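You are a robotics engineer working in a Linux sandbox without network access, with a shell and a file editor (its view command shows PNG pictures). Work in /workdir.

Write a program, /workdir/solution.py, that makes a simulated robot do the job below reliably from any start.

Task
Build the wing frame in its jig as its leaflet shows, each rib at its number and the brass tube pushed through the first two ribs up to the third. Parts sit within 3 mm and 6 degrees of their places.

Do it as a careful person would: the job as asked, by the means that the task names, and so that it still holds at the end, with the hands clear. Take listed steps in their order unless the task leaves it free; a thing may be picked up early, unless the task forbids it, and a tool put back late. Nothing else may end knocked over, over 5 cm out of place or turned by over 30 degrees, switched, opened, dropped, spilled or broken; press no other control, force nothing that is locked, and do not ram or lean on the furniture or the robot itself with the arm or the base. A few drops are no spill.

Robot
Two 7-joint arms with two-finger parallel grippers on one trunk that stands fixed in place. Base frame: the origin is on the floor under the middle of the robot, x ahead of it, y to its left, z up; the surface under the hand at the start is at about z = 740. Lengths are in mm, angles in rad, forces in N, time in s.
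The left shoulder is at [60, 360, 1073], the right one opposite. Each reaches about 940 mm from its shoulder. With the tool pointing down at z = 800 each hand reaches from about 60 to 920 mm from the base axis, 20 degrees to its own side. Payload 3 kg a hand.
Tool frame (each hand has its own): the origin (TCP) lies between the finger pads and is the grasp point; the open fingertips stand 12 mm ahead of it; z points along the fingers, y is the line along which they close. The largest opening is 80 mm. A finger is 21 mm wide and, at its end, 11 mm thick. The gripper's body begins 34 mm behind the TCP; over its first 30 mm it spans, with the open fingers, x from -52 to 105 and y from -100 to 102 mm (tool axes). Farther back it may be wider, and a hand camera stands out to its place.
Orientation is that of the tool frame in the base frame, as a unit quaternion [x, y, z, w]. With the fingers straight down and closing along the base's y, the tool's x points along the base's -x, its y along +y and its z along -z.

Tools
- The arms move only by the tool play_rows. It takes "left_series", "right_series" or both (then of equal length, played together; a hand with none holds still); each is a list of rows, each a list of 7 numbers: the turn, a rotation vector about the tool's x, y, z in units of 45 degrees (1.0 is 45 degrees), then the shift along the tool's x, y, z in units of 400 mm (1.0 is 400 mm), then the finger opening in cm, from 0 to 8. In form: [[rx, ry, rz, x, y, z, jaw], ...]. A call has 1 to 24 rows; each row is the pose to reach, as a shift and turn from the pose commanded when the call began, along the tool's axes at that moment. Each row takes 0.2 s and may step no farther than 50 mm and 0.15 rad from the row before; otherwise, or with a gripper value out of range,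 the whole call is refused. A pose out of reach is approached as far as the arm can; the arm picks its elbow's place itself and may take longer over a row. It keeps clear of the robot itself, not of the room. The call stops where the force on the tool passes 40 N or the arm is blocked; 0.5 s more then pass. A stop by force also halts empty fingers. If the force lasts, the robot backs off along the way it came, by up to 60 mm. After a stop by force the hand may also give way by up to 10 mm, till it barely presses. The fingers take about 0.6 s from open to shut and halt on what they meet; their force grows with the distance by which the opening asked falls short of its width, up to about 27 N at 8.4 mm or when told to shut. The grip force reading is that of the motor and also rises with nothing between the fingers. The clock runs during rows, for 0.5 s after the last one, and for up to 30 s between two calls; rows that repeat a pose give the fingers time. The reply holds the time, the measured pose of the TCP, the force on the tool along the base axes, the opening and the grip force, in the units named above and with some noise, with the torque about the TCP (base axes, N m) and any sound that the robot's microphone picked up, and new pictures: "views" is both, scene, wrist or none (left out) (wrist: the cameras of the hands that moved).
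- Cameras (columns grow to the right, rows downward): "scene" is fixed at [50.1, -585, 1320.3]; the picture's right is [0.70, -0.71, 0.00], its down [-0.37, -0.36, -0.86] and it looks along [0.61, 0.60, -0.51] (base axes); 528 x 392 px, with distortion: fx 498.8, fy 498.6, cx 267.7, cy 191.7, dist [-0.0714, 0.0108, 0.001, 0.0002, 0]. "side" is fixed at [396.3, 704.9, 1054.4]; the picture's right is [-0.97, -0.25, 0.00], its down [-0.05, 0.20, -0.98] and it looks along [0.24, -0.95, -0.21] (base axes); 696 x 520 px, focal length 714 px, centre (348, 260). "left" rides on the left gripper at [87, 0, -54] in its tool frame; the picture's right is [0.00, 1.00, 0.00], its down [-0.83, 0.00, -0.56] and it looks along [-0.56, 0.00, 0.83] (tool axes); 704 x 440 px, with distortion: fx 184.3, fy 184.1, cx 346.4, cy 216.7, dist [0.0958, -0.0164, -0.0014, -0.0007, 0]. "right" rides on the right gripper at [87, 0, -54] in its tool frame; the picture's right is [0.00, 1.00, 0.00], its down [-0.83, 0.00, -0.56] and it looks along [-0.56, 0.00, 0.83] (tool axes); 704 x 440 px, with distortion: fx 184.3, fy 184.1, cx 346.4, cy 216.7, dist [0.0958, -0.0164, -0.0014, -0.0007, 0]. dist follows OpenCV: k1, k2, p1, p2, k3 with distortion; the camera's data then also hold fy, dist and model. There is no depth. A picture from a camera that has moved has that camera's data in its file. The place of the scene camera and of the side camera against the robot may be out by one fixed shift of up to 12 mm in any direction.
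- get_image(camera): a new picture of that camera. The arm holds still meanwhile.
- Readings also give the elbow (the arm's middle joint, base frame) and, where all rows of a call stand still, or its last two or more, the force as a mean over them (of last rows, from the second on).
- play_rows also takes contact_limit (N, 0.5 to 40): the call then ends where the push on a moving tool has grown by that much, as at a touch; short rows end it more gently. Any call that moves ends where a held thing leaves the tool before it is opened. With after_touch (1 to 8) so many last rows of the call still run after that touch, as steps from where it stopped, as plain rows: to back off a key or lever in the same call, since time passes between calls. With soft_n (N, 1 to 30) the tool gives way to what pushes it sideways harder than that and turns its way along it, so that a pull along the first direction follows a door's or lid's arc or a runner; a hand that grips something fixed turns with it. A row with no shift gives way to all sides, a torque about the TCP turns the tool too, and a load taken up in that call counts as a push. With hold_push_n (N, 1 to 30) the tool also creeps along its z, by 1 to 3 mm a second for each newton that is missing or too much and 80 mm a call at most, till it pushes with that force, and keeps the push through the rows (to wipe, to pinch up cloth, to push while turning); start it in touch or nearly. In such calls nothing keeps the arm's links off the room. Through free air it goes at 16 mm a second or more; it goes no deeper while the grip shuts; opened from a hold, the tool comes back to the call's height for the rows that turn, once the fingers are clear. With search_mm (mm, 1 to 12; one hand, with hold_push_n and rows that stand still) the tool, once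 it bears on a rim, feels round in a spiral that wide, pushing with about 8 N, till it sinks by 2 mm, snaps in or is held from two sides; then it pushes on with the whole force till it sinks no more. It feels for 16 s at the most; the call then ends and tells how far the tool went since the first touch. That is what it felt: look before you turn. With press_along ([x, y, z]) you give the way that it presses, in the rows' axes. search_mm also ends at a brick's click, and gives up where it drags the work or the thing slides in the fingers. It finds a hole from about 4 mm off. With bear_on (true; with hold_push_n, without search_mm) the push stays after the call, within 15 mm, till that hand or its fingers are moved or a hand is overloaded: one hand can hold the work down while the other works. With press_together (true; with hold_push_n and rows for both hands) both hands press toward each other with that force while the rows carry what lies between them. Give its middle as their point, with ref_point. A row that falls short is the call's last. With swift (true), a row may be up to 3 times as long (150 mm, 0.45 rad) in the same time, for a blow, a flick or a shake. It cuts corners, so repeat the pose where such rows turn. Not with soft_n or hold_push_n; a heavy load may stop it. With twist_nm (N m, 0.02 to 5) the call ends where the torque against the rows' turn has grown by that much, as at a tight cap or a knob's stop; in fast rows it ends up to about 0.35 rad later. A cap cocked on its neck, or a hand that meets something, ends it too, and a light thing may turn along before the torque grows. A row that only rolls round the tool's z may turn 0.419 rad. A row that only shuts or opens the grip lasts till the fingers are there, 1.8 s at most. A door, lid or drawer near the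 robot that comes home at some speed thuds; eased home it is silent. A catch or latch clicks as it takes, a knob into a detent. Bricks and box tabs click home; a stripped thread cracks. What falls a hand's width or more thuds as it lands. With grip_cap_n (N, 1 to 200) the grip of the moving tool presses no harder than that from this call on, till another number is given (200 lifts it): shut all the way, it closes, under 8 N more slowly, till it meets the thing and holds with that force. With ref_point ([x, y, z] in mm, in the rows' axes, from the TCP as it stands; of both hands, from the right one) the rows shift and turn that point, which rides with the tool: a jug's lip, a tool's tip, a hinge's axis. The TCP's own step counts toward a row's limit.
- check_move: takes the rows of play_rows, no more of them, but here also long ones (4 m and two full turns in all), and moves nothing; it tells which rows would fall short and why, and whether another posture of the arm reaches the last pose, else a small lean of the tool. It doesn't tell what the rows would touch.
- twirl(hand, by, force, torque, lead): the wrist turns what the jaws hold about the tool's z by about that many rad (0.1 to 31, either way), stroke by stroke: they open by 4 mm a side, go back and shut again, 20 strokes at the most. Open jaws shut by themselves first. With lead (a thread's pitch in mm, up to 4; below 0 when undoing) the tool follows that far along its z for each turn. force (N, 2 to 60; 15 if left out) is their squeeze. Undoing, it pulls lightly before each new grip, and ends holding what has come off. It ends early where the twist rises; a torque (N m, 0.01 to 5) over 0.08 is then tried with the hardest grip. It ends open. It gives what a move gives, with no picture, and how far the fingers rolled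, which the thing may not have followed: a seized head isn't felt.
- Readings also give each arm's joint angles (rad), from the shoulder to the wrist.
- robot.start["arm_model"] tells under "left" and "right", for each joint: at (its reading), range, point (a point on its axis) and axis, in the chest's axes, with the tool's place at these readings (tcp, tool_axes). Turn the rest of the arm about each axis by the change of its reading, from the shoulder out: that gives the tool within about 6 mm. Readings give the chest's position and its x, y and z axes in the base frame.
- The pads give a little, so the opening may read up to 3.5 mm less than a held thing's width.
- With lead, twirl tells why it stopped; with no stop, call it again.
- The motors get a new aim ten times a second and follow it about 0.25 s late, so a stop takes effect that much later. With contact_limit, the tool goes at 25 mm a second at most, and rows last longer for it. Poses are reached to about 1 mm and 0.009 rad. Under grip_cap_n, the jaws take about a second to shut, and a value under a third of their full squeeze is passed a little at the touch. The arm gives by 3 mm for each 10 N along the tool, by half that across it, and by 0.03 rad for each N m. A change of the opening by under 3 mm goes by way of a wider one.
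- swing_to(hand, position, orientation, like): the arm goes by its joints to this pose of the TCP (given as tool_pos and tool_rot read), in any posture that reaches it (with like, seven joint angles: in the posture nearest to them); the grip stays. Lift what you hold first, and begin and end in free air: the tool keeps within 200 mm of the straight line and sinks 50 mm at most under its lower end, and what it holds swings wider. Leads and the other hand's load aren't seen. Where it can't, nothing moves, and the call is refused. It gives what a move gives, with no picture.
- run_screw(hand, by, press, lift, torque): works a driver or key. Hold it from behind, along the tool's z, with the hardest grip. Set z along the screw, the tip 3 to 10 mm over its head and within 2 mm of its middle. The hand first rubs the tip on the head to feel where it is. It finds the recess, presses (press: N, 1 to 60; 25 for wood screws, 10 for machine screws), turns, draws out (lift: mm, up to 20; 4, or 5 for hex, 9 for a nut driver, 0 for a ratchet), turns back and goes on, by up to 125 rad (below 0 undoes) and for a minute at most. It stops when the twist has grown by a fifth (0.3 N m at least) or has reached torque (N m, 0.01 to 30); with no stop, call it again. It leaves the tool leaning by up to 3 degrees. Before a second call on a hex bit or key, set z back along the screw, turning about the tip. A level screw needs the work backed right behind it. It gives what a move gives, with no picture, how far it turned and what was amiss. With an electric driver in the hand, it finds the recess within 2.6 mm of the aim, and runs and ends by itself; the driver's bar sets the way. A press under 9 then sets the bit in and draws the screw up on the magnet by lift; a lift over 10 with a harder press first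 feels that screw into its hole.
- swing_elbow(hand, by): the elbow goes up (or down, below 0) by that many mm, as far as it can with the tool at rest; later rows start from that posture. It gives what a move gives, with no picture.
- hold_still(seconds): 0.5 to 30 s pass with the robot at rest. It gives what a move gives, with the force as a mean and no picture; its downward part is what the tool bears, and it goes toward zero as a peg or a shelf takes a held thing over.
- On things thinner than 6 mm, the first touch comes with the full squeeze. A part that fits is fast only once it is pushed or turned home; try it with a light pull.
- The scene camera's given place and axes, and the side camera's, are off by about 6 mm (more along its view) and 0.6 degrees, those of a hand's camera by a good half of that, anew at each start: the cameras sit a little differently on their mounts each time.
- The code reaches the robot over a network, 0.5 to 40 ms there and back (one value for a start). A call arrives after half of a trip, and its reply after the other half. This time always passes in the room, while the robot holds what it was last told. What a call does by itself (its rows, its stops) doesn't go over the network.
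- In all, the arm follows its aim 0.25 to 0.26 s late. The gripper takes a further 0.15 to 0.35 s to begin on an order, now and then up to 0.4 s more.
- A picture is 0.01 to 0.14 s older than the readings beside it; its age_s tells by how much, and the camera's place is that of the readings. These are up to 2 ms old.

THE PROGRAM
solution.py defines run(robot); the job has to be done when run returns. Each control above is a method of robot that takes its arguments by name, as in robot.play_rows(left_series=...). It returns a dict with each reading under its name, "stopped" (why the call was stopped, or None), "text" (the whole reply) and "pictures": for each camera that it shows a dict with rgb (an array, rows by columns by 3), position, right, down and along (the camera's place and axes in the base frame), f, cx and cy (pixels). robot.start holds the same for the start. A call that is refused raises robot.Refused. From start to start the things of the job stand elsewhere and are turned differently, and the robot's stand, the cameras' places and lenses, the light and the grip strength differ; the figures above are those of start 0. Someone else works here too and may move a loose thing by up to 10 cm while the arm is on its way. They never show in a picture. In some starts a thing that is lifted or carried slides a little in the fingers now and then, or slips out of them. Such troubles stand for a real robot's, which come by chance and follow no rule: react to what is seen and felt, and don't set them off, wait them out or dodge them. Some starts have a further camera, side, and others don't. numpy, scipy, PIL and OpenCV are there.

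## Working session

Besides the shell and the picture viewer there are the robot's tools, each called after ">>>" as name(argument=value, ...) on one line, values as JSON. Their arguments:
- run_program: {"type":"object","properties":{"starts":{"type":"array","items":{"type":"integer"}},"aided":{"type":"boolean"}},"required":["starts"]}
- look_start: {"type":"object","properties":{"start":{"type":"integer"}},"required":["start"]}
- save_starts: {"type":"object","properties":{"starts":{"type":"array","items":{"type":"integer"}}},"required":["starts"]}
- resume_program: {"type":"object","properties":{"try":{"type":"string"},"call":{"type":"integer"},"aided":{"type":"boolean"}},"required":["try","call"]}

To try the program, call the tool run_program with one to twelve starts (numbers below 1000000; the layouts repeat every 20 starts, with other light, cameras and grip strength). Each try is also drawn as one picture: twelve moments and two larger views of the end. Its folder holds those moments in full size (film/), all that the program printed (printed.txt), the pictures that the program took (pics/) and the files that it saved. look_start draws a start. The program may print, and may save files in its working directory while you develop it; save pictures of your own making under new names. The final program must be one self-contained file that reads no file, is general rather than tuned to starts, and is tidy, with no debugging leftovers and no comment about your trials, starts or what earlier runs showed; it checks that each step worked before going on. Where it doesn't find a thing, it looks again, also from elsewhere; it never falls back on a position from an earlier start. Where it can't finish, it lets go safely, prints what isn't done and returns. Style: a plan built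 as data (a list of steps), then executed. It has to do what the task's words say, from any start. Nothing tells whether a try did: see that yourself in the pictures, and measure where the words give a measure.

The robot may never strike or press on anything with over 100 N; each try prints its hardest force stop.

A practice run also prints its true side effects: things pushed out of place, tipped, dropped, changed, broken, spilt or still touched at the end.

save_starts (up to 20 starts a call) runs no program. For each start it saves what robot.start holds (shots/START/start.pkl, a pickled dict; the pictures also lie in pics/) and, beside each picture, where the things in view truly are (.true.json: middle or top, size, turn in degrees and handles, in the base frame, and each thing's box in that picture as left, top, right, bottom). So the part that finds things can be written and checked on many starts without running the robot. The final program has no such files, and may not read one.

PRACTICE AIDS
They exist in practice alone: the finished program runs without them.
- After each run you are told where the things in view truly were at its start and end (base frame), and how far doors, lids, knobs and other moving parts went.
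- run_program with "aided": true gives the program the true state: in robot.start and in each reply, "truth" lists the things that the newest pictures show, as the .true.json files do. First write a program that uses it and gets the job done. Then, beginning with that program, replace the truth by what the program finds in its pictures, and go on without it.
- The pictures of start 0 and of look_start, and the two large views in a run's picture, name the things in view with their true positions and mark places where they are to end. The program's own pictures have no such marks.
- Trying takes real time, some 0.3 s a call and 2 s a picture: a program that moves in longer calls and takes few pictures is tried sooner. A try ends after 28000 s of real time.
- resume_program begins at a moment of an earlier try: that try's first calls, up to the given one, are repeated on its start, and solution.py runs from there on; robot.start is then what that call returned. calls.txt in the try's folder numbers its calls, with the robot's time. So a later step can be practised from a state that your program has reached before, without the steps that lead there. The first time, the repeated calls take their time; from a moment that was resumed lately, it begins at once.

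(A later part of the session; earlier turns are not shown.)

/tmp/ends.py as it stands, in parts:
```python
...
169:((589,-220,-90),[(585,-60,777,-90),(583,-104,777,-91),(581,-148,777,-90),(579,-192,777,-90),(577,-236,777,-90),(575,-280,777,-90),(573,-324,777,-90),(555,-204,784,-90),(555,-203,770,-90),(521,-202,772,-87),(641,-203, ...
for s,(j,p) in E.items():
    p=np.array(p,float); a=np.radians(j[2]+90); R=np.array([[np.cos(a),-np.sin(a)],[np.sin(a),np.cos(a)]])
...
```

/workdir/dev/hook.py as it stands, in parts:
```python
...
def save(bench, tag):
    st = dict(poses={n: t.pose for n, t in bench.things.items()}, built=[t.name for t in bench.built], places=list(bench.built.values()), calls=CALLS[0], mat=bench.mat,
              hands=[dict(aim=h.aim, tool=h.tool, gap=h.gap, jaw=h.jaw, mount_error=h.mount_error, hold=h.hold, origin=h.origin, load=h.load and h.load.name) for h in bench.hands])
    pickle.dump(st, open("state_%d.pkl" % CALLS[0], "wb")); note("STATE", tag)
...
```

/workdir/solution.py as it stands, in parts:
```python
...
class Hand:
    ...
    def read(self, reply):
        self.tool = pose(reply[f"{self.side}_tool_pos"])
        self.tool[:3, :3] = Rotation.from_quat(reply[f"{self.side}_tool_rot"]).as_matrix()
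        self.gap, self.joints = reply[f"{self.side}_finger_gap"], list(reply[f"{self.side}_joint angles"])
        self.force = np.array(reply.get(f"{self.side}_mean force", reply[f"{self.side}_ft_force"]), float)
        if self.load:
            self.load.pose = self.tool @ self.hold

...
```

```bash
cd /workdir; sed -n '1745,1935p' solution.py; python - <<'EOF'
from PIL import Image, ImageDraw
d='/workdir/runs/054_start165/pics/'
sel=['1055_right.png', '1057_right.png', '1063_right.png', '1065_right.png', '1067_right.png', '1073_left.png', '1075_left.png', '1078_left.png', '1080_left.png', '1082_left.png', '1084_left.png', '1086_left.png', '1100_right.png', '1102_right.png', '1104_right.png', '1111_left.png', '1113_left.png', '1115_left.png', '1125_left.png', '1127_left.png']
W,H=420,262
im=Image.new('RGB',(W*4,H*5))
for i,f in enumerate(sel):
    a=Image.open(d+f).convert('RGB').crop((142,40,562,302))
    ImageDraw.Draw(a).text((3,3),f,fill=(255,0,0))
    im.paste(a,(W*(i%4),H*(i//4)))
im.save('/tmp/s165.png')
EOF
```

```text
        hand.go(moved(hand.aim, (32 - height()) * UP), step=10.0)
    raise Setback(f"the {part.name} does not go into its place")


def find_tip(bench, hand):
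    """Bears the held tube's tip down on the spar's stop.

    That turns the tube back if it has swung in the fingers, and tells the height of its tip.
    """
    def top():
        return bench.jig.pose @ pose((SPAR_X, 166.5, SEAT + SPAR_STOP), z=90)

    def tool_at(up):
        return moved(top(), up * UP) @ pose(y=-2) @ pose(-edge) @ inverse(hand.hold)

    edge, grip = np.array([2 - TUBE_HALF, 0, -4]), inverse(hand.hold)[0, 3]
    bench.travel(hand, tool_at(22))
    check_jig(bench, hand.look())
    hand.settle_on(tool_at(17))
    for depth in (0.8, 1.6, 2.4, 3.2):
        hand.feel(tool_at(-depth), 8.0, 1.5)
        hand.play([hand.aim] * 3)
        if hand.force[2] > 0.8:
            break
    rise = top()[2, 3] - apply(hand.load.pose, edge)[2]
    hand.hold = hand.hold @ pose((grip, 0, 0), y=np.degrees(rise / (grip - edge[0]))) @ pose((-grip, 0, 0))
    hand.go(tool_at(4), step=12)


def stands_out(bench, tube):
    """How far the tube has yet to go to its place."""
    return (inverse(bench.home(tube)) @ tube.pose)[0, 3]


def thread(bench, hand):
    """Feeds the held tube through ribs 1 and 2 as far as the fingers have room."""
    tube = hand.load

    def tool_at(out, first=(0, 0), second=(0, 0)):
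        """The tool's pose when the tube aims this far beside and above the two holes."""
        aside, up = np.subtract(first, second) / (AT_FIRST_RIB - AT_SECOND_RIB)
        line = twist((AT_FIRST_RIB - TUBE_HALF, first[0], first[1] - 0.3, 0, -up, aside))
        return bench.home(tube) @ line @ pose((out - AT_FIRST_RIB + TUBE_HALF, 0, 0)) @ inverse(hand.hold)

    def enters(face, end, *aims):
        if all(hand.feel(tool_at(face + 3, *aims), 3.5, 1.5) for _ in range(3)):
            raise Setback("the tube jams")
        hand.settle_on(tool_at(face + 3, *aims))
        return hand.work_up_to(tool_at(end, *aims), 2.0, 0.6) or stands_out(bench, tube) < min(end + 1, face - 1.4)

    def enters_first(aim):
        find_tip(bench, hand)
        outside_rib = tool_at(AT_FIRST_RIB + 8, aim, aim)
        hand.go(moved(outside_rib, (hand.aim - outside_rib)[2, 3] * UP), outside_rib, step=12)
        entered = enters(AT_FIRST_RIB, AT_FIRST_RIB - 6, aim, aim)
        if not entered:
            hand.go(outside_rib, step=6)
        return entered

    last = LET_GO_AT - inverse(hand.hold)[0, 3]
    first = next(filter(enters_first, HOLE_POKES), None)
    try:
        if first is None or not any(enters(AT_SECOND_RIB, last, first, np.add(first, poke)) for poke in HOLE_POKES):
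            raise Setback("the tube does not go through the ribs")
    except Setback:
        hand.go(moved(hand.aim, (tool_at(AT_FIRST_RIB + 8) - hand.aim)[:3, 3] * (1, 1, 0)), step=3)
        raise
    let_go(hand)


def push_home(bench, tube):
    """Pushes the tube's end with shut fingers till its other end is at rib 3; gives the hand that did it."""
    def tool_at(out, flip):
        return bench.home(tube) @ tool_pose((TUBE_HALF + 10.9 + out, 0, 6.5), flip)

    def spare(hand, flip):
        return min(hand.spare_reach(tool_at(out, flip)) for out in (0, AT_SECOND_RIB + 7))

    hand, flip = max(itertools.product(bench.hands, (0, 180)), key=lambda choice: spare(*choice))
    bench.travel(hand, moved(tool_at(AT_SECOND_RIB + 7, flip), 30 * UP), 0)
    hand.go(tool_at(AT_SECOND_RIB + 7, flip), step=12)
    hand.settle_on(tool_at(AT_SECOND_RIB + 5, flip))
    if hand.work_up_to(tool_at(3, flip), 3.0, 1.0):
        hand.work_up_to(tool_at(-0.1, flip), 2.5, 0.5)
    out = (hand.tool - tool_at(0, flip))[:3, 3] @ bench.home(tube)[:3, 0]
    bench.build_in(tube, tube.home @ pose((out, 0, 0)))
    hand.go(tool_at(out + 8, flip), moved(tool_at(out + 8, flip), 35 * UP), step=10)
    if out > 1.2:
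        raise Setback("the tube stops short of rib 3")
    return hand


def is_at(bench, views, part, place):
    """Measures where the part is; tells whether its ends are near enough to theirs at this place in the jig."""
    seen = replace(part)
    share = fit(views, seen, THREADED if part.kind == "tube" else IN_PLACE, bench.known(part))
    off = inverse(bench.jig.pose @ place) @ seen.pose
    miss = np.abs(apply(off, part.shape.ends) - part.shape.ends).max(0)
    if part not in bench.built:
        part.pose = seen.pose
    return share > 0.6 and np.all(miss < (3.5, 2.5, 2.5))


def confirm(bench, hand, part, place):
    """Counts the part as built if it is seen at this place in the jig; the hand, if given, has just left it."""
    views = close_views(bench, hand, part, moved(hand.aim, -42 * UP), 2) if hand else bench.look_round(part.middle)
    bench.fit(views, bench.jig, NUDGED)
    if not is_at(bench, views, part, place):
        raise Setback(f"the {part.name} is not in its place")
    bench.build_in(part, place)


# ---------------------------------------------------------------- the plan

def look_around(bench):
    if not bench.calibrated:
        bench.survey()


def lay(bench, name, aside=None):
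    """Lays a part in its place in the jig, after pulling the strip aside that would be in its way."""
    part = bench.things[name]
    if aside:
        make_room(bench, bench.things[aside])
    hand = fetch(bench, part, [bench.home(part), landing(bench, part)])
    seat(bench, hand)
    confirm(bench, hand, part, part.home)


def feed(bench, name):
    """Feeds the tube into ribs 1 and 2 as far as the fingers can take it, unless it is in them already."""
    tube, hand = bench.things[name], None
    if tube.pose is None or np.any(np.abs(inverse(bench.home(tube)) @ tube.pose)[:3, 3] > (AT_SECOND_RIB + 3, 6, 9)):
        stations = [bench.home(tube) @ pose((out, 0, 0)) for out in (AT_SECOND_RIB - 2, AT_FIRST_RIB + 8)]
        hand = fetch(bench, tube, stations)
        thread(bench, hand)
    place = tube.home @ pose((stands_out(bench, tube), 0, 0))
    tube.pose = bench.jig.pose @ place
    confirm(bench, hand, tube, place)


def drive_home(bench, name):
    tube = bench.things[name]
    confirm(bench, push_home(bench, tube), tube, tube.home)


def inspect(bench):
    """Looks over the finished frame from three sides."""
    views = []
    for y in (130, 20, -90):
        middle = bench.jig.pose @ pose((0, y, 0))
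        views += bench.look_from(bench.hands[0], [middle @ camera_pose(*view) for view in JIG_VIEWS[1:4]])
    bench.fit(views, bench.jig, NUDGED)
    amiss = [part.name for part in bench.built if not is_at(bench, views, part, part.home)]
    if amiss:
        raise Setback("not in place: " + ", ".join(amiss))


@dataclass(frozen=True)
class Step:
    words: str
    action: object
    arguments: tuple = ()


PLAN = [
    Step("find the jig and the parts", look_around),
    Step("set the tip block on its pins", lay, ("tip block",)),
    Step("lay the lower spar", lay, ("lower spar",)),
    Step("lay the leading edge", lay, ("leading edge",)),
    Step("lay the trailing edge", lay, ("trailing edge", "upper spar")),
    *(Step(f"stand rib {number} at its number", lay, (f"rib {number}",)) for number in range(1, 8)),
    Step("lay the upper spar", lay, ("upper spar",)),
    Step("feed the tube through ribs 1 and 2", feed, ("tube",)),
    Step("push the tube up to rib 3", drive_home, ("tube",)),
    Step("check the whole frame", inspect),
]
TRIES = 6


def empty_hands(bench):
    """Puts whatever the hands still hold back where it came from, or on the mat."""
    for hand in bench.hands:
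        if hand.load:
            hand.set_jaw(0)
            if hand.gap > 1:
                lower(bench, hand, free_spot(bench, hand) if hand.origin is None else hand.origin)
                let_go(hand)
            hand.load = None
```

View /tmp/s165.png

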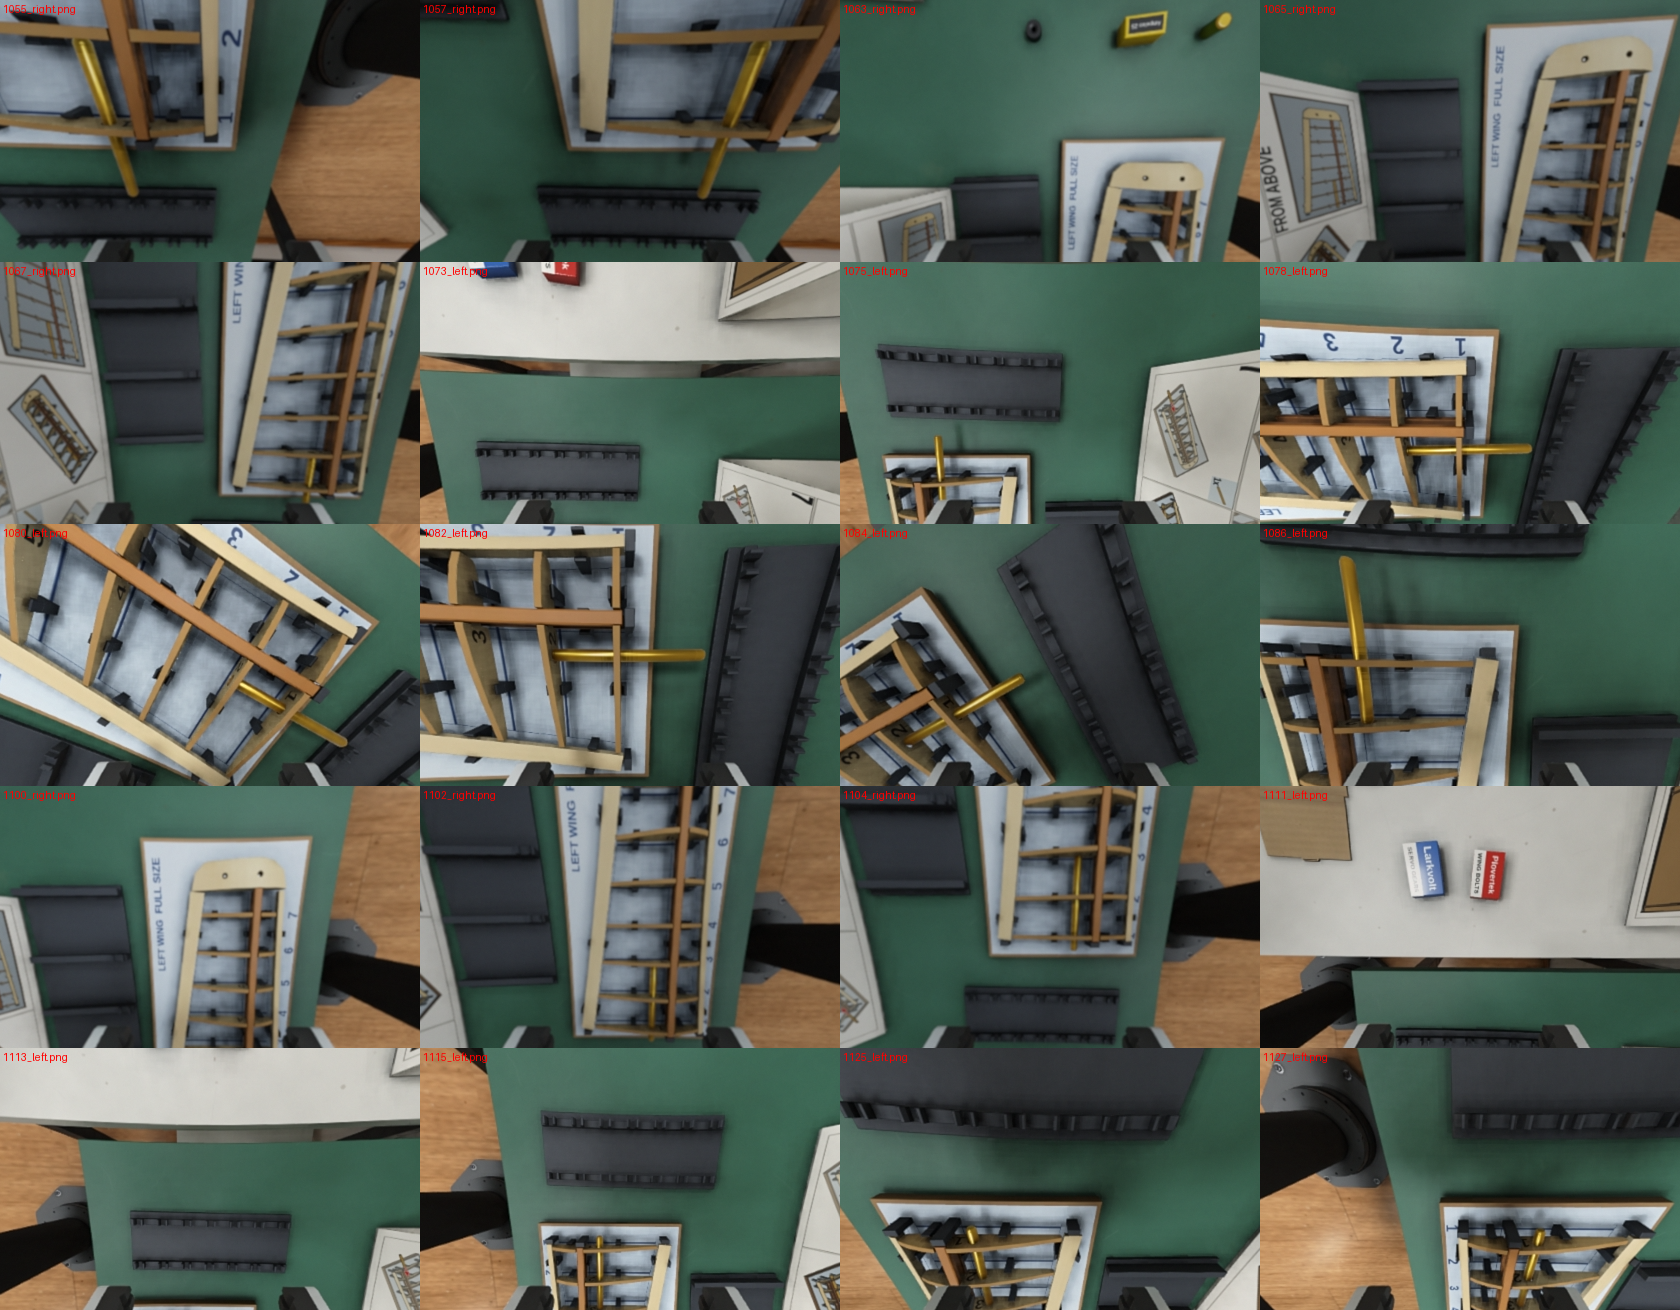

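>>> run_program(starts=[170,171,172,173,174,175,176,177,178,179])

```text
start 170: the program ran to its end; ended at 1351 s after 928 calls; force stops 0; side effects: none; picture: runs/055_start170/film.png
truly, at the start (base frame, mm): wing jig middle [589.0, -70.0, 763.0], turned -90.0 degrees; first rib middle [603.0, 229.0, 762.0], turned -8.0 degrees; second rib middle [698.0, 214.0, 762.0], turned -8.0 degrees; third rib middle [539.0, 233.0, 762.0], turned -8.0 degrees; fourth rib middle [634.0, 219.0, 762.0], turned -8.0 degrees; fifth rib middle [507.0, 233.0, 762.0], turned -8.0 degrees; sixth rib middle [665.0, 210.0, 762.0], turned -8.0 degrees; seventh rib middle [570.0, 221.0, 762.0], turned -8.0 degrees; spruce spar middle [745.0, -56.0, 761.0], turned -92.0 degrees; spruce spar middle [768.0, -57.0, 761.0], turned -92.0 degrees; balsa leading edge middle [791.0, -58.0, 763.0], turned -92.0 degrees; balsa trailing edge middle [818.0, -58.0, 761.0], turned -92.0 degrees; brass joiner tube middle [722.0, -55.0, 762.0], turned -92.0 degrees; balsa tip block middle [766.0, 167.0, 750.0], turned 8.0 degrees; rib holder middle [601.0, 214.0, 749.0], turned -8.0 degrees; brass nose weight middle [530.0, -370.0, 752.0], turned -90.0 degrees
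truly, at the end (base frame, mm): wing jig middle [589.0, -70.0, 763.0], turned -90.0 degrees; first rib middle [585.0, 90.0, 777.0], turned -90.0 degrees; second rib middle [583.0, 46.0, 777.0], turned -90.0 degrees; third rib middle [581.0, 2.0, 777.0], turned -90.0 degrees; fourth rib middle [579.0, -42.0, 777.0], turned -90.0 degrees; fifth rib middle [577.0, -86.0, 777.0], turned -90.0 degrees; sixth rib middle [575.0, -130.0, 777.0], turned -90.0 degrees; seventh rib middle [573.0, -174.0, 777.0], turned -90.0 degrees; spruce spar middle [555.0, -54.0, 784.0], turned -90.0 degrees; spruce spar middle [555.0, -53.0, 770.0], turned -90.0 degrees; balsa leading edge middle [521.0, -52.0, 772.0], turned -87.0 degrees; balsa trailing edge middle [640.0, -53.0, 770.0], turned -98.0 degrees; brass joiner tube middle [577.0, 54.0, 775.0], turned -90.0 degrees; balsa tip block middle [575.0, -216.0, 777.0], turned -90.0 degrees; green outer wing middle [530.0, -513.0, 763.0], turned -90.0 degrees; brown mailer right lid wing middle [585.0, 589.0, 741.0], turned to 0.0 degrees (shut 90.0, open 0.0)
truly, parts that move: brown mailer right lid wing turns from 90 (shut) to 0 (open) degrees: 0 at the start, 0 to 0 on the way, 0 at the end
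The wing frame is built.

start 171: the program ran to its end; ended at 1389 s after 985 calls; force stops 0; side effects: none; picture: runs/055_start171/film.png
truly, at the start (base frame, mm): wing jig middle [589.0, -220.0, 763.0], turned -90.0 degrees; first rib middle [604.0, 102.0, 762.0], turned -21.0 degrees; second rib middle [692.0, 66.0, 762.0], turned -21.0 degrees; third rib middle [542.0, 122.0, 762.0], turned -21.0 degrees; fourth rib middle [631.0, 85.0, 762.0], turned -21.0 degrees; fifth rib middle [511.0, 129.0, 762.0], turned -21.0 degrees; sixth rib middle [660.0, 70.0, 762.0], turned -21.0 degrees; seventh rib middle [569.0, 103.0, 762.0], turned -21.0 degrees; spruce spar middle [736.0, -217.0, 761.0], turned -89.0 degrees; spruce spar middle [759.0, -217.0, 761.0], turned -89.0 degrees; balsa leading edge middle [782.0, -217.0, 763.0], turned -89.0 degrees; balsa trailing edge middle [809.0, -216.0, 761.0], turned -89.0 degrees; brass joiner tube middle [713.0, -217.0, 762.0], turned -89.0 degrees; balsa tip block middle [769.0, 108.0, 750.0], turned -17.0 degrees; yellow flight battery middle [605.0, -520.0, 752.0], turned -86.0 degrees; brass nose weight middle [530.0, -520.0, 752.0], turned -90.0 degrees
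truly, at the end (base frame, mm): wing jig middle [589.0, -220.0, 763.0], turned -90.0 degrees; first rib middle [585.0, -60.0, 777.0], turned -90.0 degrees; second rib middle [583.0, -104.0, 777.0], turned -90.0 degrees; third rib middle [581.0, -148.0, 777.0], turned -90.0 degrees; fourth rib middle [579.0, -192.0, 777.0], turned -90.0 degrees; fifth rib middle [577.0, -236.0, 777.0], turned -90.0 degrees; sixth rib middle [575.0, -280.0, 777.0], turned -90.0 degrees; seventh rib middle [573.0, -324.0, 777.0], turned -90.0 degrees; spruce spar middle [555.0, -203.0, 784.0], turned -90.0 degrees; spruce spar middle [555.0, -203.0, 770.0], turned -90.0 degrees; balsa leading edge middle [521.0, -202.0, 772.0], turned -87.0 degrees; balsa trailing edge middle [640.0, -203.0, 770.0], turned -98.0 degrees; brass joiner tube middle [577.0, -95.0, 775.0], turned -90.0 degrees; balsa tip block middle [576.0, -366.0, 777.0], turned -89.0 degrees; yellow flight battery middle [605.0, -520.0, 752.0], turned -86.0 degrees; brown mailer lid middle [584.0, 542.0, 741.0], turned to -0.0 degrees (shut 90.0, open 0.0)
truly, parts that move: brown mailer lid turns from 90 (shut) to 0 (open) degrees: -0 at the start, -0 to -0 on the way, -0 at the end; brown mailer tuck flap turns from 90 (shut) to 0 (open) degrees: -0 at the start, -0 to -0 on the way, -0 at the end
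The wing frame is built.

start 172: the program ran to its end; ended at 1491 s after 1018 calls; force stops 0; side effects: none; picture: runs/055_start172/film.png
truly, at the start (base frame, mm): wing jig middle [639.0, -220.0, 763.0], turned -90.0 degrees; first rib middle [673.0, 95.0, 762.0], turned -16.0 degrees; second rib middle [765.0, 67.0, 762.0], turned -16.0 degrees; third rib middle [611.0, 109.0, 762.0], turned -16.0 degrees; fourth rib middle [703.0, 81.0, 762.0], turned -16.0 degrees; fifth rib middle [579.0, 114.0, 762.0], turned -16.0 degrees; sixth rib middle [732.0, 68.0, 762.0], turned -16.0 degrees; seventh rib middle [639.0, 92.0, 762.0], turned -16.0 degrees; spruce spar middle [788.0, -203.0, 761.0], turned -92.0 degrees; spruce spar middle [811.0, -203.0, 761.0], turned -92.0 degrees; balsa leading edge middle [834.0, -204.0, 763.0], turned -92.0 degrees; balsa trailing edge middle [861.0, -205.0, 761.0], turned -92.0 degrees; brass joiner tube middle [765.0, -202.0, 762.0], turned -92.0 degrees; balsa tip block middle [852.0, 85.0, 750.0], turned -3.0 degrees; rib holder middle [669.0, 81.0, 749.0], turned -16.0 degrees; brass nose weight middle [580.0, -520.0, 752.0], turned -90.0 degrees
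truly, at the end (base frame, mm): wing jig middle [639.0, -220.0, 763.0], turned -90.0 degrees; first rib middle [636.0, -60.0, 777.0], turned -90.0 degrees; second rib middle [634.0, -104.0, 777.0], turned -90.0 degrees; third rib middle [631.0, -148.0, 777.0], turned -90.0 degrees; fourth rib middle [629.0, -192.0, 777.0], turned -90.0 degrees; fifth rib middle [627.0, -236.0, 777.0], turned -90.0 degrees; sixth rib middle [625.0, -280.0, 777.0], turned -90.0 degrees; seventh rib middle [623.0, -324.0, 777.0], turned -90.0 degrees; spruce spar middle [605.0, -204.0, 784.0], turned -90.0 degrees; spruce spar middle [605.0, -203.0, 770.0], turned -90.0 degrees; balsa leading edge middle [570.0, -203.0, 772.0], turned -87.0 degrees; balsa trailing edge middle [691.0, -203.0, 770.0], turned -98.0 degrees; brass joiner tube middle [628.0, -96.0, 775.0], turned -90.0 degrees; balsa tip block middle [625.0, -366.0, 777.0], turned -89.0 degrees; brass nose weight middle [580.0, -520.0, 752.0], turned -90.0 degrees; yellow flight battery middle [655.0, -520.0, 752.0], turned -86.0 degrees
truly, parts that move: brown mailer lid turns from 90 (shut) to 0 (open) degrees: -0 at the start, -0 to -0 on the way, -0 at the end; brown mailer back wall turns from 90 (shut) to 0 (open) degrees: -0 at the start, -0 to -0 on the way, -0 at the end
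The wing frame is built.

start 173: the program ran to its end; ended at 1639 s after 1126 calls; force stops 0; side effects: none; picture: runs/055_start173/film.png
truly, at the start (base frame, mm): wing jig middle [589.0, -170.0, 763.0], turned -90.0 degrees; first rib middle [620.0, 157.0, 762.0], turned 0.0 degrees; second rib middle [716.0, 155.0, 762.0], turned 0.0 degrees; third rib middle [556.0, 152.0, 762.0], turned 0.0 degrees; fourth rib middle [652.0, 151.0, 762.0], turned 0.0 degrees; fifth rib middle [524.0, 148.0, 762.0], turned 0.0 degrees; sixth rib middle [684.0, 147.0, 762.0], turned 0.0 degrees; seventh rib middle [588.0, 144.0, 762.0], turned 0.0 degrees; spruce spar middle [750.0, -170.0, 761.0], turned -90.0 degrees; spruce spar middle [773.0, -170.0, 761.0], turned -90.0 degrees; balsa leading edge middle [796.0, -170.0, 763.0], turned -90.0 degrees; balsa trailing edge middle [823.0, -170.0, 761.0], turned -90.0 degrees; brass joiner tube middle [714.0, -96.0, 754.0], turned -104.0 degrees; balsa tip block middle [770.0, 46.0, 750.0], turned -5.0 degrees; rib holder middle [620.0, 142.0, 749.0], turned 0.0 degrees; brass nose weight middle [530.0, -470.0, 752.0], turned -90.0 degrees
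truly, at the end (base frame, mm): wing jig middle [589.0, -170.0, 763.0], turned -90.0 degrees; first rib middle [585.0, -10.0, 777.0], turned -90.0 degrees; second rib middle [583.0, -54.0, 777.0], turned -90.0 degrees; third rib middle [581.0, -98.0, 777.0], turned -91.0 degrees; fourth rib middle [579.0, -142.0, 777.0], turned -90.0 degrees; fifth rib middle [577.0, -186.0, 777.0], turned -90.0 degrees; sixth rib middle [575.0, -230.0, 777.0], turned -90.0 degrees; seventh rib middle [573.0, -274.0, 777.0], turned -90.0 degrees; spruce spar middle [555.0, -153.0, 784.0], turned -90.0 degrees; spruce spar middle [555.0, -153.0, 770.0], turned -90.0 degrees; balsa leading edge middle [520.0, -153.0, 772.0], turned -87.0 degrees; balsa trailing edge middle [640.0, -153.0, 770.0], turned -98.0 degrees; brass joiner tube middle [577.0, -46.0, 775.0], turned -90.0 degrees; balsa tip block middle [575.0, -316.0, 777.0], turned -90.0 degrees; blue canopy middle [659.0, -545.0, 751.0], turned -90.0 degrees; green outer wing middle [530.0, -613.0, 763.0], turned -90.0 degrees
truly, parts that move: brown mailer lid turns from 90 (shut) to 0 (open) degrees: -0 at the start, -0 to -0 on the way, -0 at the end; brown mailer tuck flap turns from 90 (shut) to 0 (open) degrees: -0 at the start, -0 to -0 on the way, -0 at the end
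set the tip block on its pins: the right hand stopped in row 17 (right hand): the held thing left the tool; the commanded pose is now the measured one
The wing frame is built.

start 174: the program ran to its end; ended at 2011 s after 1323 calls; force stops 0; side effects: none; picture: runs/055_start174/film.png
truly, at the start (base frame, mm): wing jig middle [639.0, -120.0, 763.0], turned -90.0 degrees; first rib middle [638.0, 204.0, 762.0], turned 20.0 degrees; second rib middle [729.0, 235.0, 762.0], turned 20.0 degrees; third rib middle [580.0, 179.0, 762.0], turned 20.0 degrees; fourth rib middle [671.0, 210.0, 762.0], turned 20.0 degrees; fifth rib middle [551.0, 165.0, 762.0], turned 20.0 degrees; sixth rib middle [702.0, 217.0, 762.0], turned 20.0 degrees; seventh rib middle [612.0, 182.0, 762.0], turned 20.0 degrees; spruce spar middle [797.0, -122.0, 761.0], turned -91.0 degrees; spruce spar middle [820.0, -122.0, 761.0], turned -91.0 degrees; balsa leading edge middle [843.0, -123.0, 763.0], turned -91.0 degrees; balsa trailing edge middle [870.0, -123.0, 761.0], turned -91.0 degrees; brass joiner tube middle [774.0, -122.0, 762.0], turned -91.0 degrees; balsa tip block middle [830.0, 137.0, 750.0], turned 13.0 degrees; rib holder middle [643.0, 190.0, 749.0], turned 20.0 degrees; blue spares carton middle [610.0, 418.0, 748.0], turned -84.0 degrees
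truly, at the end (base frame, mm): wing jig middle [639.0, -120.0, 763.0], turned -90.0 degrees; first rib middle [635.0, 40.0, 777.0], turned -90.0 degrees; second rib middle [633.0, -4.0, 777.0], turned -90.0 degrees; third rib middle [630.0, -48.0, 777.0], turned -90.0 degrees; fourth rib middle [628.0, -92.0, 777.0], turned -90.0 degrees; fifth rib middle [626.0, -136.0, 777.0], turned -90.0 degrees; sixth rib middle [624.0, -180.0, 777.0], turned -90.0 degrees; seventh rib middle [622.0, -224.0, 777.0], turned -90.0 degrees; spruce spar middle [604.0, -104.0, 784.0], turned -90.0 degrees; spruce spar middle [605.0, -103.0, 770.0], turned -90.0 degrees; balsa leading edge middle [570.0, -102.0, 772.0], turned -87.0 degrees; balsa trailing edge middle [690.0, -103.0, 770.0], turned -98.0 degrees; brass joiner tube middle [627.0, 5.0, 775.0], turned -91.0 degrees; balsa tip block middle [626.0, -266.0, 777.0], turned -89.0 degrees; green outer wing middle [580.0, -563.0, 763.0], turned -90.0 degrees; green wing's holder middle [580.0, -575.0, 749.0], turned -90.0 degrees
truly, parts that move: brown mailer right lid wing turns from 90 (shut) to 0 (open) degrees: 0 at the start, 0 to 0 on the way, 0 at the end; brown mailer right back ear turns from 90 (shut) to 0 (open) degrees: 0 at the start, 0 to 0 on the way, 0 at the end
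set the tip block on its pins: the tip block could not be set down
stand rib 3 at its number: the rib 3 is not in its place
stand rib 6 at its number: the left hand stopped in row 5 (left hand): the held thing left the tool; the commanded pose is now the measured one
The wing frame is built.

start 175: the program ran to its end; ended at 1338 s after 926 calls; force stops 0; side effects: none; picture: runs/055_start175/film.png
truly, at the start (base frame, mm): wing jig middle [539.0, -120.0, 763.0], turned -90.0 degrees; first rib middle [577.0, 173.0, 762.0], turned 1.0 degrees; second rib middle [673.0, 173.0, 762.0], turned 1.0 degrees; third rib middle [513.0, 168.0, 762.0], turned 1.0 degrees; fourth rib middle [609.0, 168.0, 762.0], turned 1.0 degrees; fifth rib middle [481.0, 163.0, 762.0], turned 1.0 degrees; sixth rib middle [641.0, 165.0, 762.0], turned 1.0 degrees; seventh rib middle [545.0, 161.0, 762.0], turned 1.0 degrees; spruce spar middle [689.0, -119.0, 761.0], turned -89.0 degrees; spruce spar middle [712.0, -118.0, 761.0], turned -89.0 degrees; balsa leading edge middle [735.0, -118.0, 763.0], turned -89.0 degrees; balsa trailing edge middle [762.0, -117.0, 761.0], turned -89.0 degrees; brass joiner tube middle [666.0, -119.0, 762.0], turned -89.0 degrees; balsa tip block middle [724.0, 203.0, 750.0], turned 5.0 degrees; rib holder middle [577.0, 158.0, 749.0], turned 1.0 degrees; blue spares carton middle [510.0, 417.0, 748.0], turned -84.0 degrees
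truly, at the end (base frame, mm): wing jig middle [539.0, -120.0, 763.0], turned -90.0 degrees; first rib middle [535.0, 40.0, 777.0], turned -90.0 degrees; second rib middle [534.0, -4.0, 777.0], turned -90.0 degrees; third rib middle [532.0, -48.0, 777.0], turned -90.0 degrees; fourth rib middle [529.0, -92.0, 777.0], turned -90.0 degrees; fifth rib middle [527.0, -136.0, 777.0], turned -90.0 degrees; sixth rib middle [525.0, -180.0, 777.0], turned -90.0 degrees; seventh rib middle [523.0, -224.0, 777.0], turned -90.0 degrees; spruce spar middle [505.0, -104.0, 784.0], turned -90.0 degrees; spruce spar middle [505.0, -103.0, 770.0], turned -90.0 degrees; balsa leading edge middle [471.0, -103.0, 772.0], turned -87.0 degrees; balsa trailing edge middle [590.0, -104.0, 770.0], turned -98.0 degrees; brass joiner tube middle [527.0, 4.0, 775.0], turned -91.0 degrees; balsa tip block middle [526.0, -266.0, 777.0], turned -90.0 degrees; grey motor pod middle [704.0, -555.0, 775.0], turned -90.0 degrees; blue fin middle [709.0, -635.0, 782.0], turned -90.0 degrees
truly, parts that move: brown mailer right lid wing turns from 90 (shut) to 0 (open) degrees: 0 at the start, 0 to 0 on the way, 0 at the end; brown mailer tuck flap turns from 90 (shut) to 0 (open) degrees: -0 at the start, -0 to -0 on the way, -0 at the end
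The wing frame is built.

start 176: the program ran to its end; ended at 1698 s after 1080 calls; force stops 0; side effects: none; picture: runs/055_start176/film.png
truly, at the start (base frame, mm): wing jig middle [639.0, -220.0, 763.0], turned -90.0 degrees; first rib middle [675.0, 54.0, 762.0], turned -1.0 degrees; second rib middle [771.0, 51.0, 762.0], turned -1.0 degrees; third rib middle [611.0, 51.0, 762.0], turned -1.0 degrees; fourth rib middle [707.0, 47.0, 762.0], turned -1.0 degrees; fifth rib middle [579.0, 47.0, 762.0], turned -1.0 degrees; sixth rib middle [739.0, 43.0, 762.0], turned -1.0 degrees; seventh rib middle [643.0, 42.0, 762.0], turned -1.0 degrees; spruce spar middle [800.0, -220.0, 761.0], turned -90.0 degrees; spruce spar middle [823.0, -220.0, 761.0], turned -90.0 degrees; balsa leading edge middle [846.0, -220.0, 763.0], turned -90.0 degrees; balsa trailing edge middle [873.0, -220.0, 761.0], turned -90.0 degrees; brass joiner tube middle [755.0, -282.0, 744.0], turned 86.0 degrees; balsa tip block middle [842.0, 1.0, 750.0], turned -10.0 degrees; blue spares carton middle [610.0, 318.0, 748.0], turned -84.0 degrees; rib holder middle [675.0, 39.0, 749.0], turned -1.0 degrees
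truly, at the end (base frame, mm): wing jig middle [639.0, -220.0, 763.0], turned -90.0 degrees; first rib middle [635.0, -60.0, 777.0], turned -90.0 degrees; second rib middle [633.0, -104.0, 777.0], turned -90.0 degrees; third rib middle [631.0, -148.0, 777.0], turned -90.0 degrees; fourth rib middle [629.0, -192.0, 777.0], turned -90.0 degrees; fifth rib middle [627.0, -236.0, 777.0], turned -90.0 degrees; sixth rib middle [625.0, -280.0, 777.0], turned -90.0 degrees; seventh rib middle [623.0, -324.0, 777.0], turned -90.0 degrees; spruce spar middle [605.0, -203.0, 784.0], turned -90.0 degrees; spruce spar middle [605.0, -202.0, 770.0], turned -90.0 degrees; balsa leading edge middle [571.0, -202.0, 772.0], turned -87.0 degrees; balsa trailing edge middle [690.0, -203.0, 770.0], turned -98.0 degrees; brass joiner tube middle [628.0, -96.0, 775.0], turned -90.0 degrees; balsa tip block middle [626.0, -366.0, 777.0], turned -90.0 degrees; brass nose weight middle [580.0, -520.0, 752.0], turned -90.0 degrees; yellow flight battery middle [655.0, -520.0, 752.0], turned -86.0 degrees
truly, parts that move: brown mailer lid turns from 90 (shut) to 0 (open) degrees: -0 at the start, -0 to -0 on the way, -0 at the end; brown mailer back wall turns from 90 (shut) to 0 (open) degrees: -0 at the start, -0 to -0 on the way, -0 at the end; brown mailer right lid wing turns from 90 (shut) to 0 (open) degrees: 0 at the start, 0 to 0 on the way, 0 at the end
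set the tip block on its pins: the tip block has moved
feed the tube through ribs 1 and 2: there is no room to grip the tube
The wing frame is built.

start 177: the program ran to its end; ended at 1439 s after 978 calls; force stops 0; side effects: none; picture: runs/055_start177/film.png
truly, at the start (base frame, mm): wing jig middle [539.0, -170.0, 763.0], turned -90.0 degrees; first rib middle [545.0, 147.0, 762.0], turned 20.0 degrees; second rib middle [636.0, 177.0, 762.0], turned 20.0 degrees; third rib middle [486.0, 121.0, 762.0], turned 20.0 degrees; fourth rib middle [577.0, 152.0, 762.0], turned 20.0 degrees; fifth rib middle [458.0, 107.0, 762.0], turned 20.0 degrees; sixth rib middle [609.0, 159.0, 762.0], turned 20.0 degrees; seventh rib middle [519.0, 125.0, 762.0], turned 20.0 degrees; spruce spar middle [694.0, -150.0, 761.0], turned -91.0 degrees; spruce spar middle [717.0, -150.0, 761.0], turned -91.0 degrees; balsa leading edge middle [740.0, -151.0, 763.0], turned -91.0 degrees; balsa trailing edge middle [767.0, -151.0, 761.0], turned -91.0 degrees; brass joiner tube middle [671.0, -149.0, 762.0], turned -91.0 degrees; balsa tip block middle [729.0, 103.0, 750.0], turned 3.0 degrees; rib holder middle [550.0, 133.0, 749.0], turned 20.0 degrees; stick holder middle [719.0, -150.0, 751.0], turned -91.0 degrees
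truly, at the end (base frame, mm): wing jig middle [539.0, -170.0, 763.0], turned -90.0 degrees; first rib middle [535.0, -10.0, 777.0], turned -90.0 degrees; second rib middle [533.0, -54.0, 777.0], turned -90.0 degrees; third rib middle [531.0, -98.0, 777.0], turned -90.0 degrees; fourth rib middle [529.0, -142.0, 777.0], turned -90.0 degrees; fifth rib middle [527.0, -186.0, 777.0], turned -90.0 degrees; sixth rib middle [525.0, -230.0, 777.0], turned -90.0 degrees; seventh rib middle [523.0, -274.0, 777.0], turned -90.0 degrees; spruce spar middle [505.0, -153.0, 784.0], turned -90.0 degrees; spruce spar middle [505.0, -153.0, 770.0], turned -90.0 degrees; balsa leading edge middle [471.0, -152.0, 772.0], turned -87.0 degrees; balsa trailing edge middle [591.0, -153.0, 770.0], turned -98.0 degrees; brass joiner tube middle [527.0, -45.0, 775.0], turned -90.0 degrees; balsa tip block middle [526.0, -316.0, 777.0], turned -90.0 degrees; grey motor pod middle [704.0, -605.0, 775.0], turned -90.0 degrees; blue canopy middle [609.0, -545.0, 751.0], turned -90.0 degrees
truly, parts that move: brown mailer tuck flap turns from 90 (shut) to 0 (open) degrees: -0 at the start, -0 to -0 on the way, -0 at the end; brown mailer lid turns from 90 (shut) to 0 (open) degrees: -0 at the start, -0 to -0 on the way, -0 at the end
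The wing frame is built.

start 178: the program ran to its end; ended at 1473 s after 1022 calls; force stops 0; side effects: none; picture: runs/055_start178/film.png
truly, at the start (base frame, mm): wing jig middle [539.0, -120.0, 763.0], turned -90.0 degrees; first rib middle [564.0, 189.0, 762.0], turned -7.0 degrees; second rib middle [659.0, 175.0, 762.0], turned -7.0 degrees; third rib middle [500.0, 193.0, 762.0], turned -7.0 degrees; fourth rib middle [595.0, 179.0, 762.0], turned -7.0 degrees; fifth rib middle [468.0, 192.0, 762.0], turned -7.0 degrees; sixth rib middle [626.0, 171.0, 762.0], turned -7.0 degrees; seventh rib middle [531.0, 181.0, 762.0], turned -7.0 degrees; spruce spar middle [700.0, -120.0, 761.0], turned -90.0 degrees; spruce spar middle [723.0, -120.0, 761.0], turned -90.0 degrees; balsa leading edge middle [746.0, -120.0, 763.0], turned -90.0 degrees; balsa trailing edge middle [773.0, -120.0, 761.0], turned -90.0 degrees; brass joiner tube middle [677.0, -120.0, 762.0], turned -90.0 degrees; balsa tip block middle [724.0, 183.0, 750.0], turned 7.0 degrees; stick holder middle [725.0, -120.0, 751.0], turned -90.0 degrees; rib holder middle [562.0, 174.0, 749.0], turned -7.0 degrees
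truly, at the end (base frame, mm): wing jig middle [539.0, -120.0, 763.0], turned -90.0 degrees; first rib middle [535.0, 40.0, 777.0], turned -90.0 degrees; second rib middle [533.0, -4.0, 777.0], turned -90.0 degrees; third rib middle [530.0, -48.0, 777.0], turned -90.0 degrees; fourth rib middle [528.0, -92.0, 777.0], turned -90.0 degrees; fifth rib middle [526.0, -136.0, 777.0], turned -90.0 degrees; sixth rib middle [524.0, -180.0, 777.0], turned -90.0 degrees; seventh rib middle [522.0, -224.0, 777.0], turned -90.0 degrees; spruce spar middle [505.0, -103.0, 784.0], turned -90.0 degrees; spruce spar middle [505.0, -102.0, 770.0], turned -90.0 degrees; balsa leading edge middle [470.0, -102.0, 772.0], turned -87.0 degrees; balsa trailing edge middle [591.0, -103.0, 770.0], turned -98.0 degrees; brass joiner tube middle [527.0, 5.0, 775.0], turned -90.0 degrees; balsa tip block middle [526.0, -266.0, 777.0], turned -90.0 degrees; grey motor pod middle [704.0, -555.0, 775.0], turned -90.0 degrees; blue fin middle [709.0, -635.0, 782.0], turned -90.0 degrees
truly, parts that move: brown mailer right lid wing turns from 90 (shut) to 0 (open) degrees: 0 at the start, 0 to 0 on the way, 0 at the end; brown mailer tuck flap turns from 90 (shut) to 0 (open) degrees: -0 at the start, -0 to -0 on the way, -0 at the end
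The wing frame is built.

start 179: the program ran to its end; ended at 1353 s after 909 calls; force stops 0; side effects: none; picture: runs/055_start179/film.png
truly, at the start (base frame, mm): wing jig middle [639.0, -70.0, 763.0], turned -90.0 degrees; first rib middle [680.0, 211.0, 762.0], turned 4.0 degrees; second rib middle [776.0, 216.0, 762.0], turned 4.0 degrees; third rib middle [617.0, 203.0, 762.0], turned 4.0 degrees; fourth rib middle [713.0, 208.0, 762.0], turned 4.0 degrees; fifth rib middle [585.0, 197.0, 762.0], turned 4.0 degrees; sixth rib middle [745.0, 206.0, 762.0], turned 4.0 degrees; seventh rib middle [649.0, 197.0, 762.0], turned 4.0 degrees; spruce spar middle [786.0, -68.0, 761.0], turned -89.0 degrees; spruce spar middle [809.0, -68.0, 761.0], turned -89.0 degrees; balsa leading edge middle [832.0, -67.0, 763.0], turned -89.0 degrees; balsa trailing edge middle [859.0, -67.0, 761.0], turned -89.0 degrees; brass joiner tube middle [763.0, -68.0, 762.0], turned -89.0 degrees; balsa tip block middle [828.0, 266.0, 750.0], turned -2.0 degrees; brass nose weight middle [580.0, -370.0, 752.0], turned -90.0 degrees; rib holder middle [681.0, 196.0, 749.0], turned 4.0 degrees
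truly, at the end (base frame, mm): wing jig middle [639.0, -70.0, 763.0], turned -90.0 degrees; first rib middle [636.0, 90.0, 777.0], turned -90.0 degrees; second rib middle [634.0, 46.0, 777.0], turned -90.0 degrees; third rib middle [631.0, 2.0, 777.0], turned -90.0 degrees; fourth rib middle [629.0, -42.0, 777.0], turned -90.0 degrees; fifth rib middle [627.0, -85.0, 777.0], turned -90.0 degrees; sixth rib middle [625.0, -130.0, 777.0], turned -90.0 degrees; seventh rib middle [623.0, -173.0, 777.0], turned -90.0 degrees; spruce spar middle [605.0, -54.0, 784.0], turned -90.0 degrees; spruce spar middle [605.0, -53.0, 770.0], turned -90.0 degrees; balsa leading edge middle [571.0, -52.0, 772.0], turned -87.0 degrees; balsa trailing edge middle [690.0, -53.0, 770.0], turned -98.0 degrees; brass joiner tube middle [628.0, 54.0, 775.0], turned -90.0 degrees; balsa tip block middle [625.0, -216.0, 777.0], turned -90.0 degrees; green outer wing middle [580.0, -513.0, 763.0], turned -90.0 degrees; green wing's holder middle [580.0, -525.0, 749.0], turned -90.0 degrees
truly, parts that move: brown mailer right lid wing turns from 90 (shut) to 0 (open) degrees: 0 at the start, 0 to 0 on the way, 0 at the end; brown mailer right back ear turns from 90 (shut) to 0 (open) degrees: 0 at the start, 0 to 0 on the way, 0 at the end
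The wing frame is built.
```

```bash
cd /workdir; cmp solution.py runs/055_start179/solution.py && echo same; python - <<'EOF'
import re
src=open('/tmp/ends.py').read()
head=src[:src.index('E={')]; tail=src[src.index('for s,(j,p)'):]
E='''E={170:((589,-70,-90),[(585,90,777,-90),(583,46,777,-90),(581,2,777,-90),(579,-42,777,-90),(577,-86,777,-90),(575,-130,777,-90),(573,-174,777,-90),(555,-54,784,-90),(555,-53,770,-90),(521,-52,772,-87),(640,-53,770,-98),(577,54,775,-90),(575,-216,777,-90)]),
171:((589,-220,-90),[(585,-60,777,-90),(583,-104,777,-90),(581,-148,777,-90),(579,-192,777,-90),(577,-236,777,-90),(575,-280,777,-90),(573,-324,777,-90),(555,-203,784,-90),(555,-203,770,-90),(521,-202,772,-87),(640,-203,770,-98),(577,-95,775,-90),(576,-366,777,-89)]),
172:((639,-220,-90),[(636,-60,777,-90),(634,-104,777,-90),(631,-148,777,-90),(629,-192,777,-90),(627,-236,777,-90),(625,-280,777,-90),(623,-324,777,-90),(605,-204,784,-90),(605,-203,770,-90),(570,-203,772,-87),(691,-203,770,-98),(628,-96,775,-90),(625,-366,777,-89)]),
173:((589,-170,-90),[(585,-10,777,-90),(583,-54,777,-90),(581,-98,777,-91),(579,-142,777,-90),(577,-186,777,-90),(575,-230,777,-90),(573,-274,777,-90),(555,-153,784,-90),(555,-153,770,-90),(520,-153,772,-87),(640,-153,770,-98),(577,-46,775,-90),(575,-316,777,-90)]),
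174:((639,-120,-90),[(635,40,777,-90),(633,-4,777,-90),(630,-48,777,-90),(628,-92,777,-90),(626,-136,777,-90),(624,-180,777,-90),(622,-224,777,-90),(604,-104,784,-90),(605,-103,770,-90),(570,-102,772,-87),(690,-103,770,-98),(627,5,775,-91),(626,-266,777,-89)]),
175:((539,-120,-90),[(535,40,777,-90),(534,-4,777,-90),(532,-48,777,-90),(529,-92,777,-90),(527,-136,777,-90),(525,-180,777,-90),(523,-224,777,-90),(505,-104,784,-90),(505,-103,770,-90),(471,-103,772,-87),(590,-104,770,-98),(527,4,775,-91),(526,-266,777,-90)]),
176:((639,-220,-90),[(635,-60,777,-90),(633,-104,777,-90),(631,-148,777,-90),(629,-192,777,-90),(627,-236,777,-90),(625,-280,777,-90),(623,-324,777,-90),(605,-203,784,-90),(605,-202,770,-90),(571,-202,772,-87),(690,-203,770,-98),(628,-96,775,-90),(626,-366,777,-90)]),
177:((539,-170,-90),[(535,-10,777,-90),(533,-54,777,-90),(531,-98,777,-90),(529,-142,777,-90),(527,-186,777,-90),(525,-230,777,-90),(523,-274,777,-90),(505,-153,784,-90),(505,-153,770,-90),(471,-152,772,-87),(591,-153,770,-98),(527,-45,775,-90),(526,-316,777,-90)]),
178:((539,-120,-90),[(535,40,777,-90),(533,-4,777,-90),(530,-48,777,-90),(528,-92,777,-90),(526,-136,777,-90),(524,-180,777,-90),(522,-224,777,-90),(505,-103,784,-90),(505,-102,770,-90),(470,-102,772,-87),(591,-103,770,-98),(527,5,775,-90),(526,-266,777,-90)]),
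179:((639,-70,-90),[(636,90,777,-90),(634,46,777,-90),(631,2,777,-90),(629,-42,777,-90),(627,-85,777,-90),(625,-130,777,-90),(623,-173,777,-90),(605,-54,784,-90),(605,-53,770,-90),(571,-52,772,-87),(690,-53,770,-98),(628,54,775,-90),(625,-216,777,-90)])}
'''
exec(head+E+tail)
EOF
grep -n "#" solution.py | grep -i -E "start|trial|run |debug|earlier|tried" ; grep -n "print(" solution.py
```

```text
same
170 worst 1.0 mm (upper), 0.5 deg
171 worst 1.0 mm (TE), 1.0 deg
172 worst 1.4 mm (LE), 1.0 deg
173 worst 1.4 mm (LE), 1.0 deg
174 worst 1.4 mm (upper), 1.0 deg
175 worst 1.4 mm (TE), 1.0 deg
176 worst 1.4 mm (tube), 0.5 deg
177 worst 0.0 mm (r1), 0.5 deg
178 worst 1.0 mm (r3), 0.5 deg
179 worst 1.4 mm (tube), 0.5 deg
1946:            print(f"{step.words}: {trouble}")
1956:            print(f"standing clear: {trouble}")
1963:    print("Not done: " + "; ".join(step.words for step in undone) if undone else "The wing frame is built.")
```

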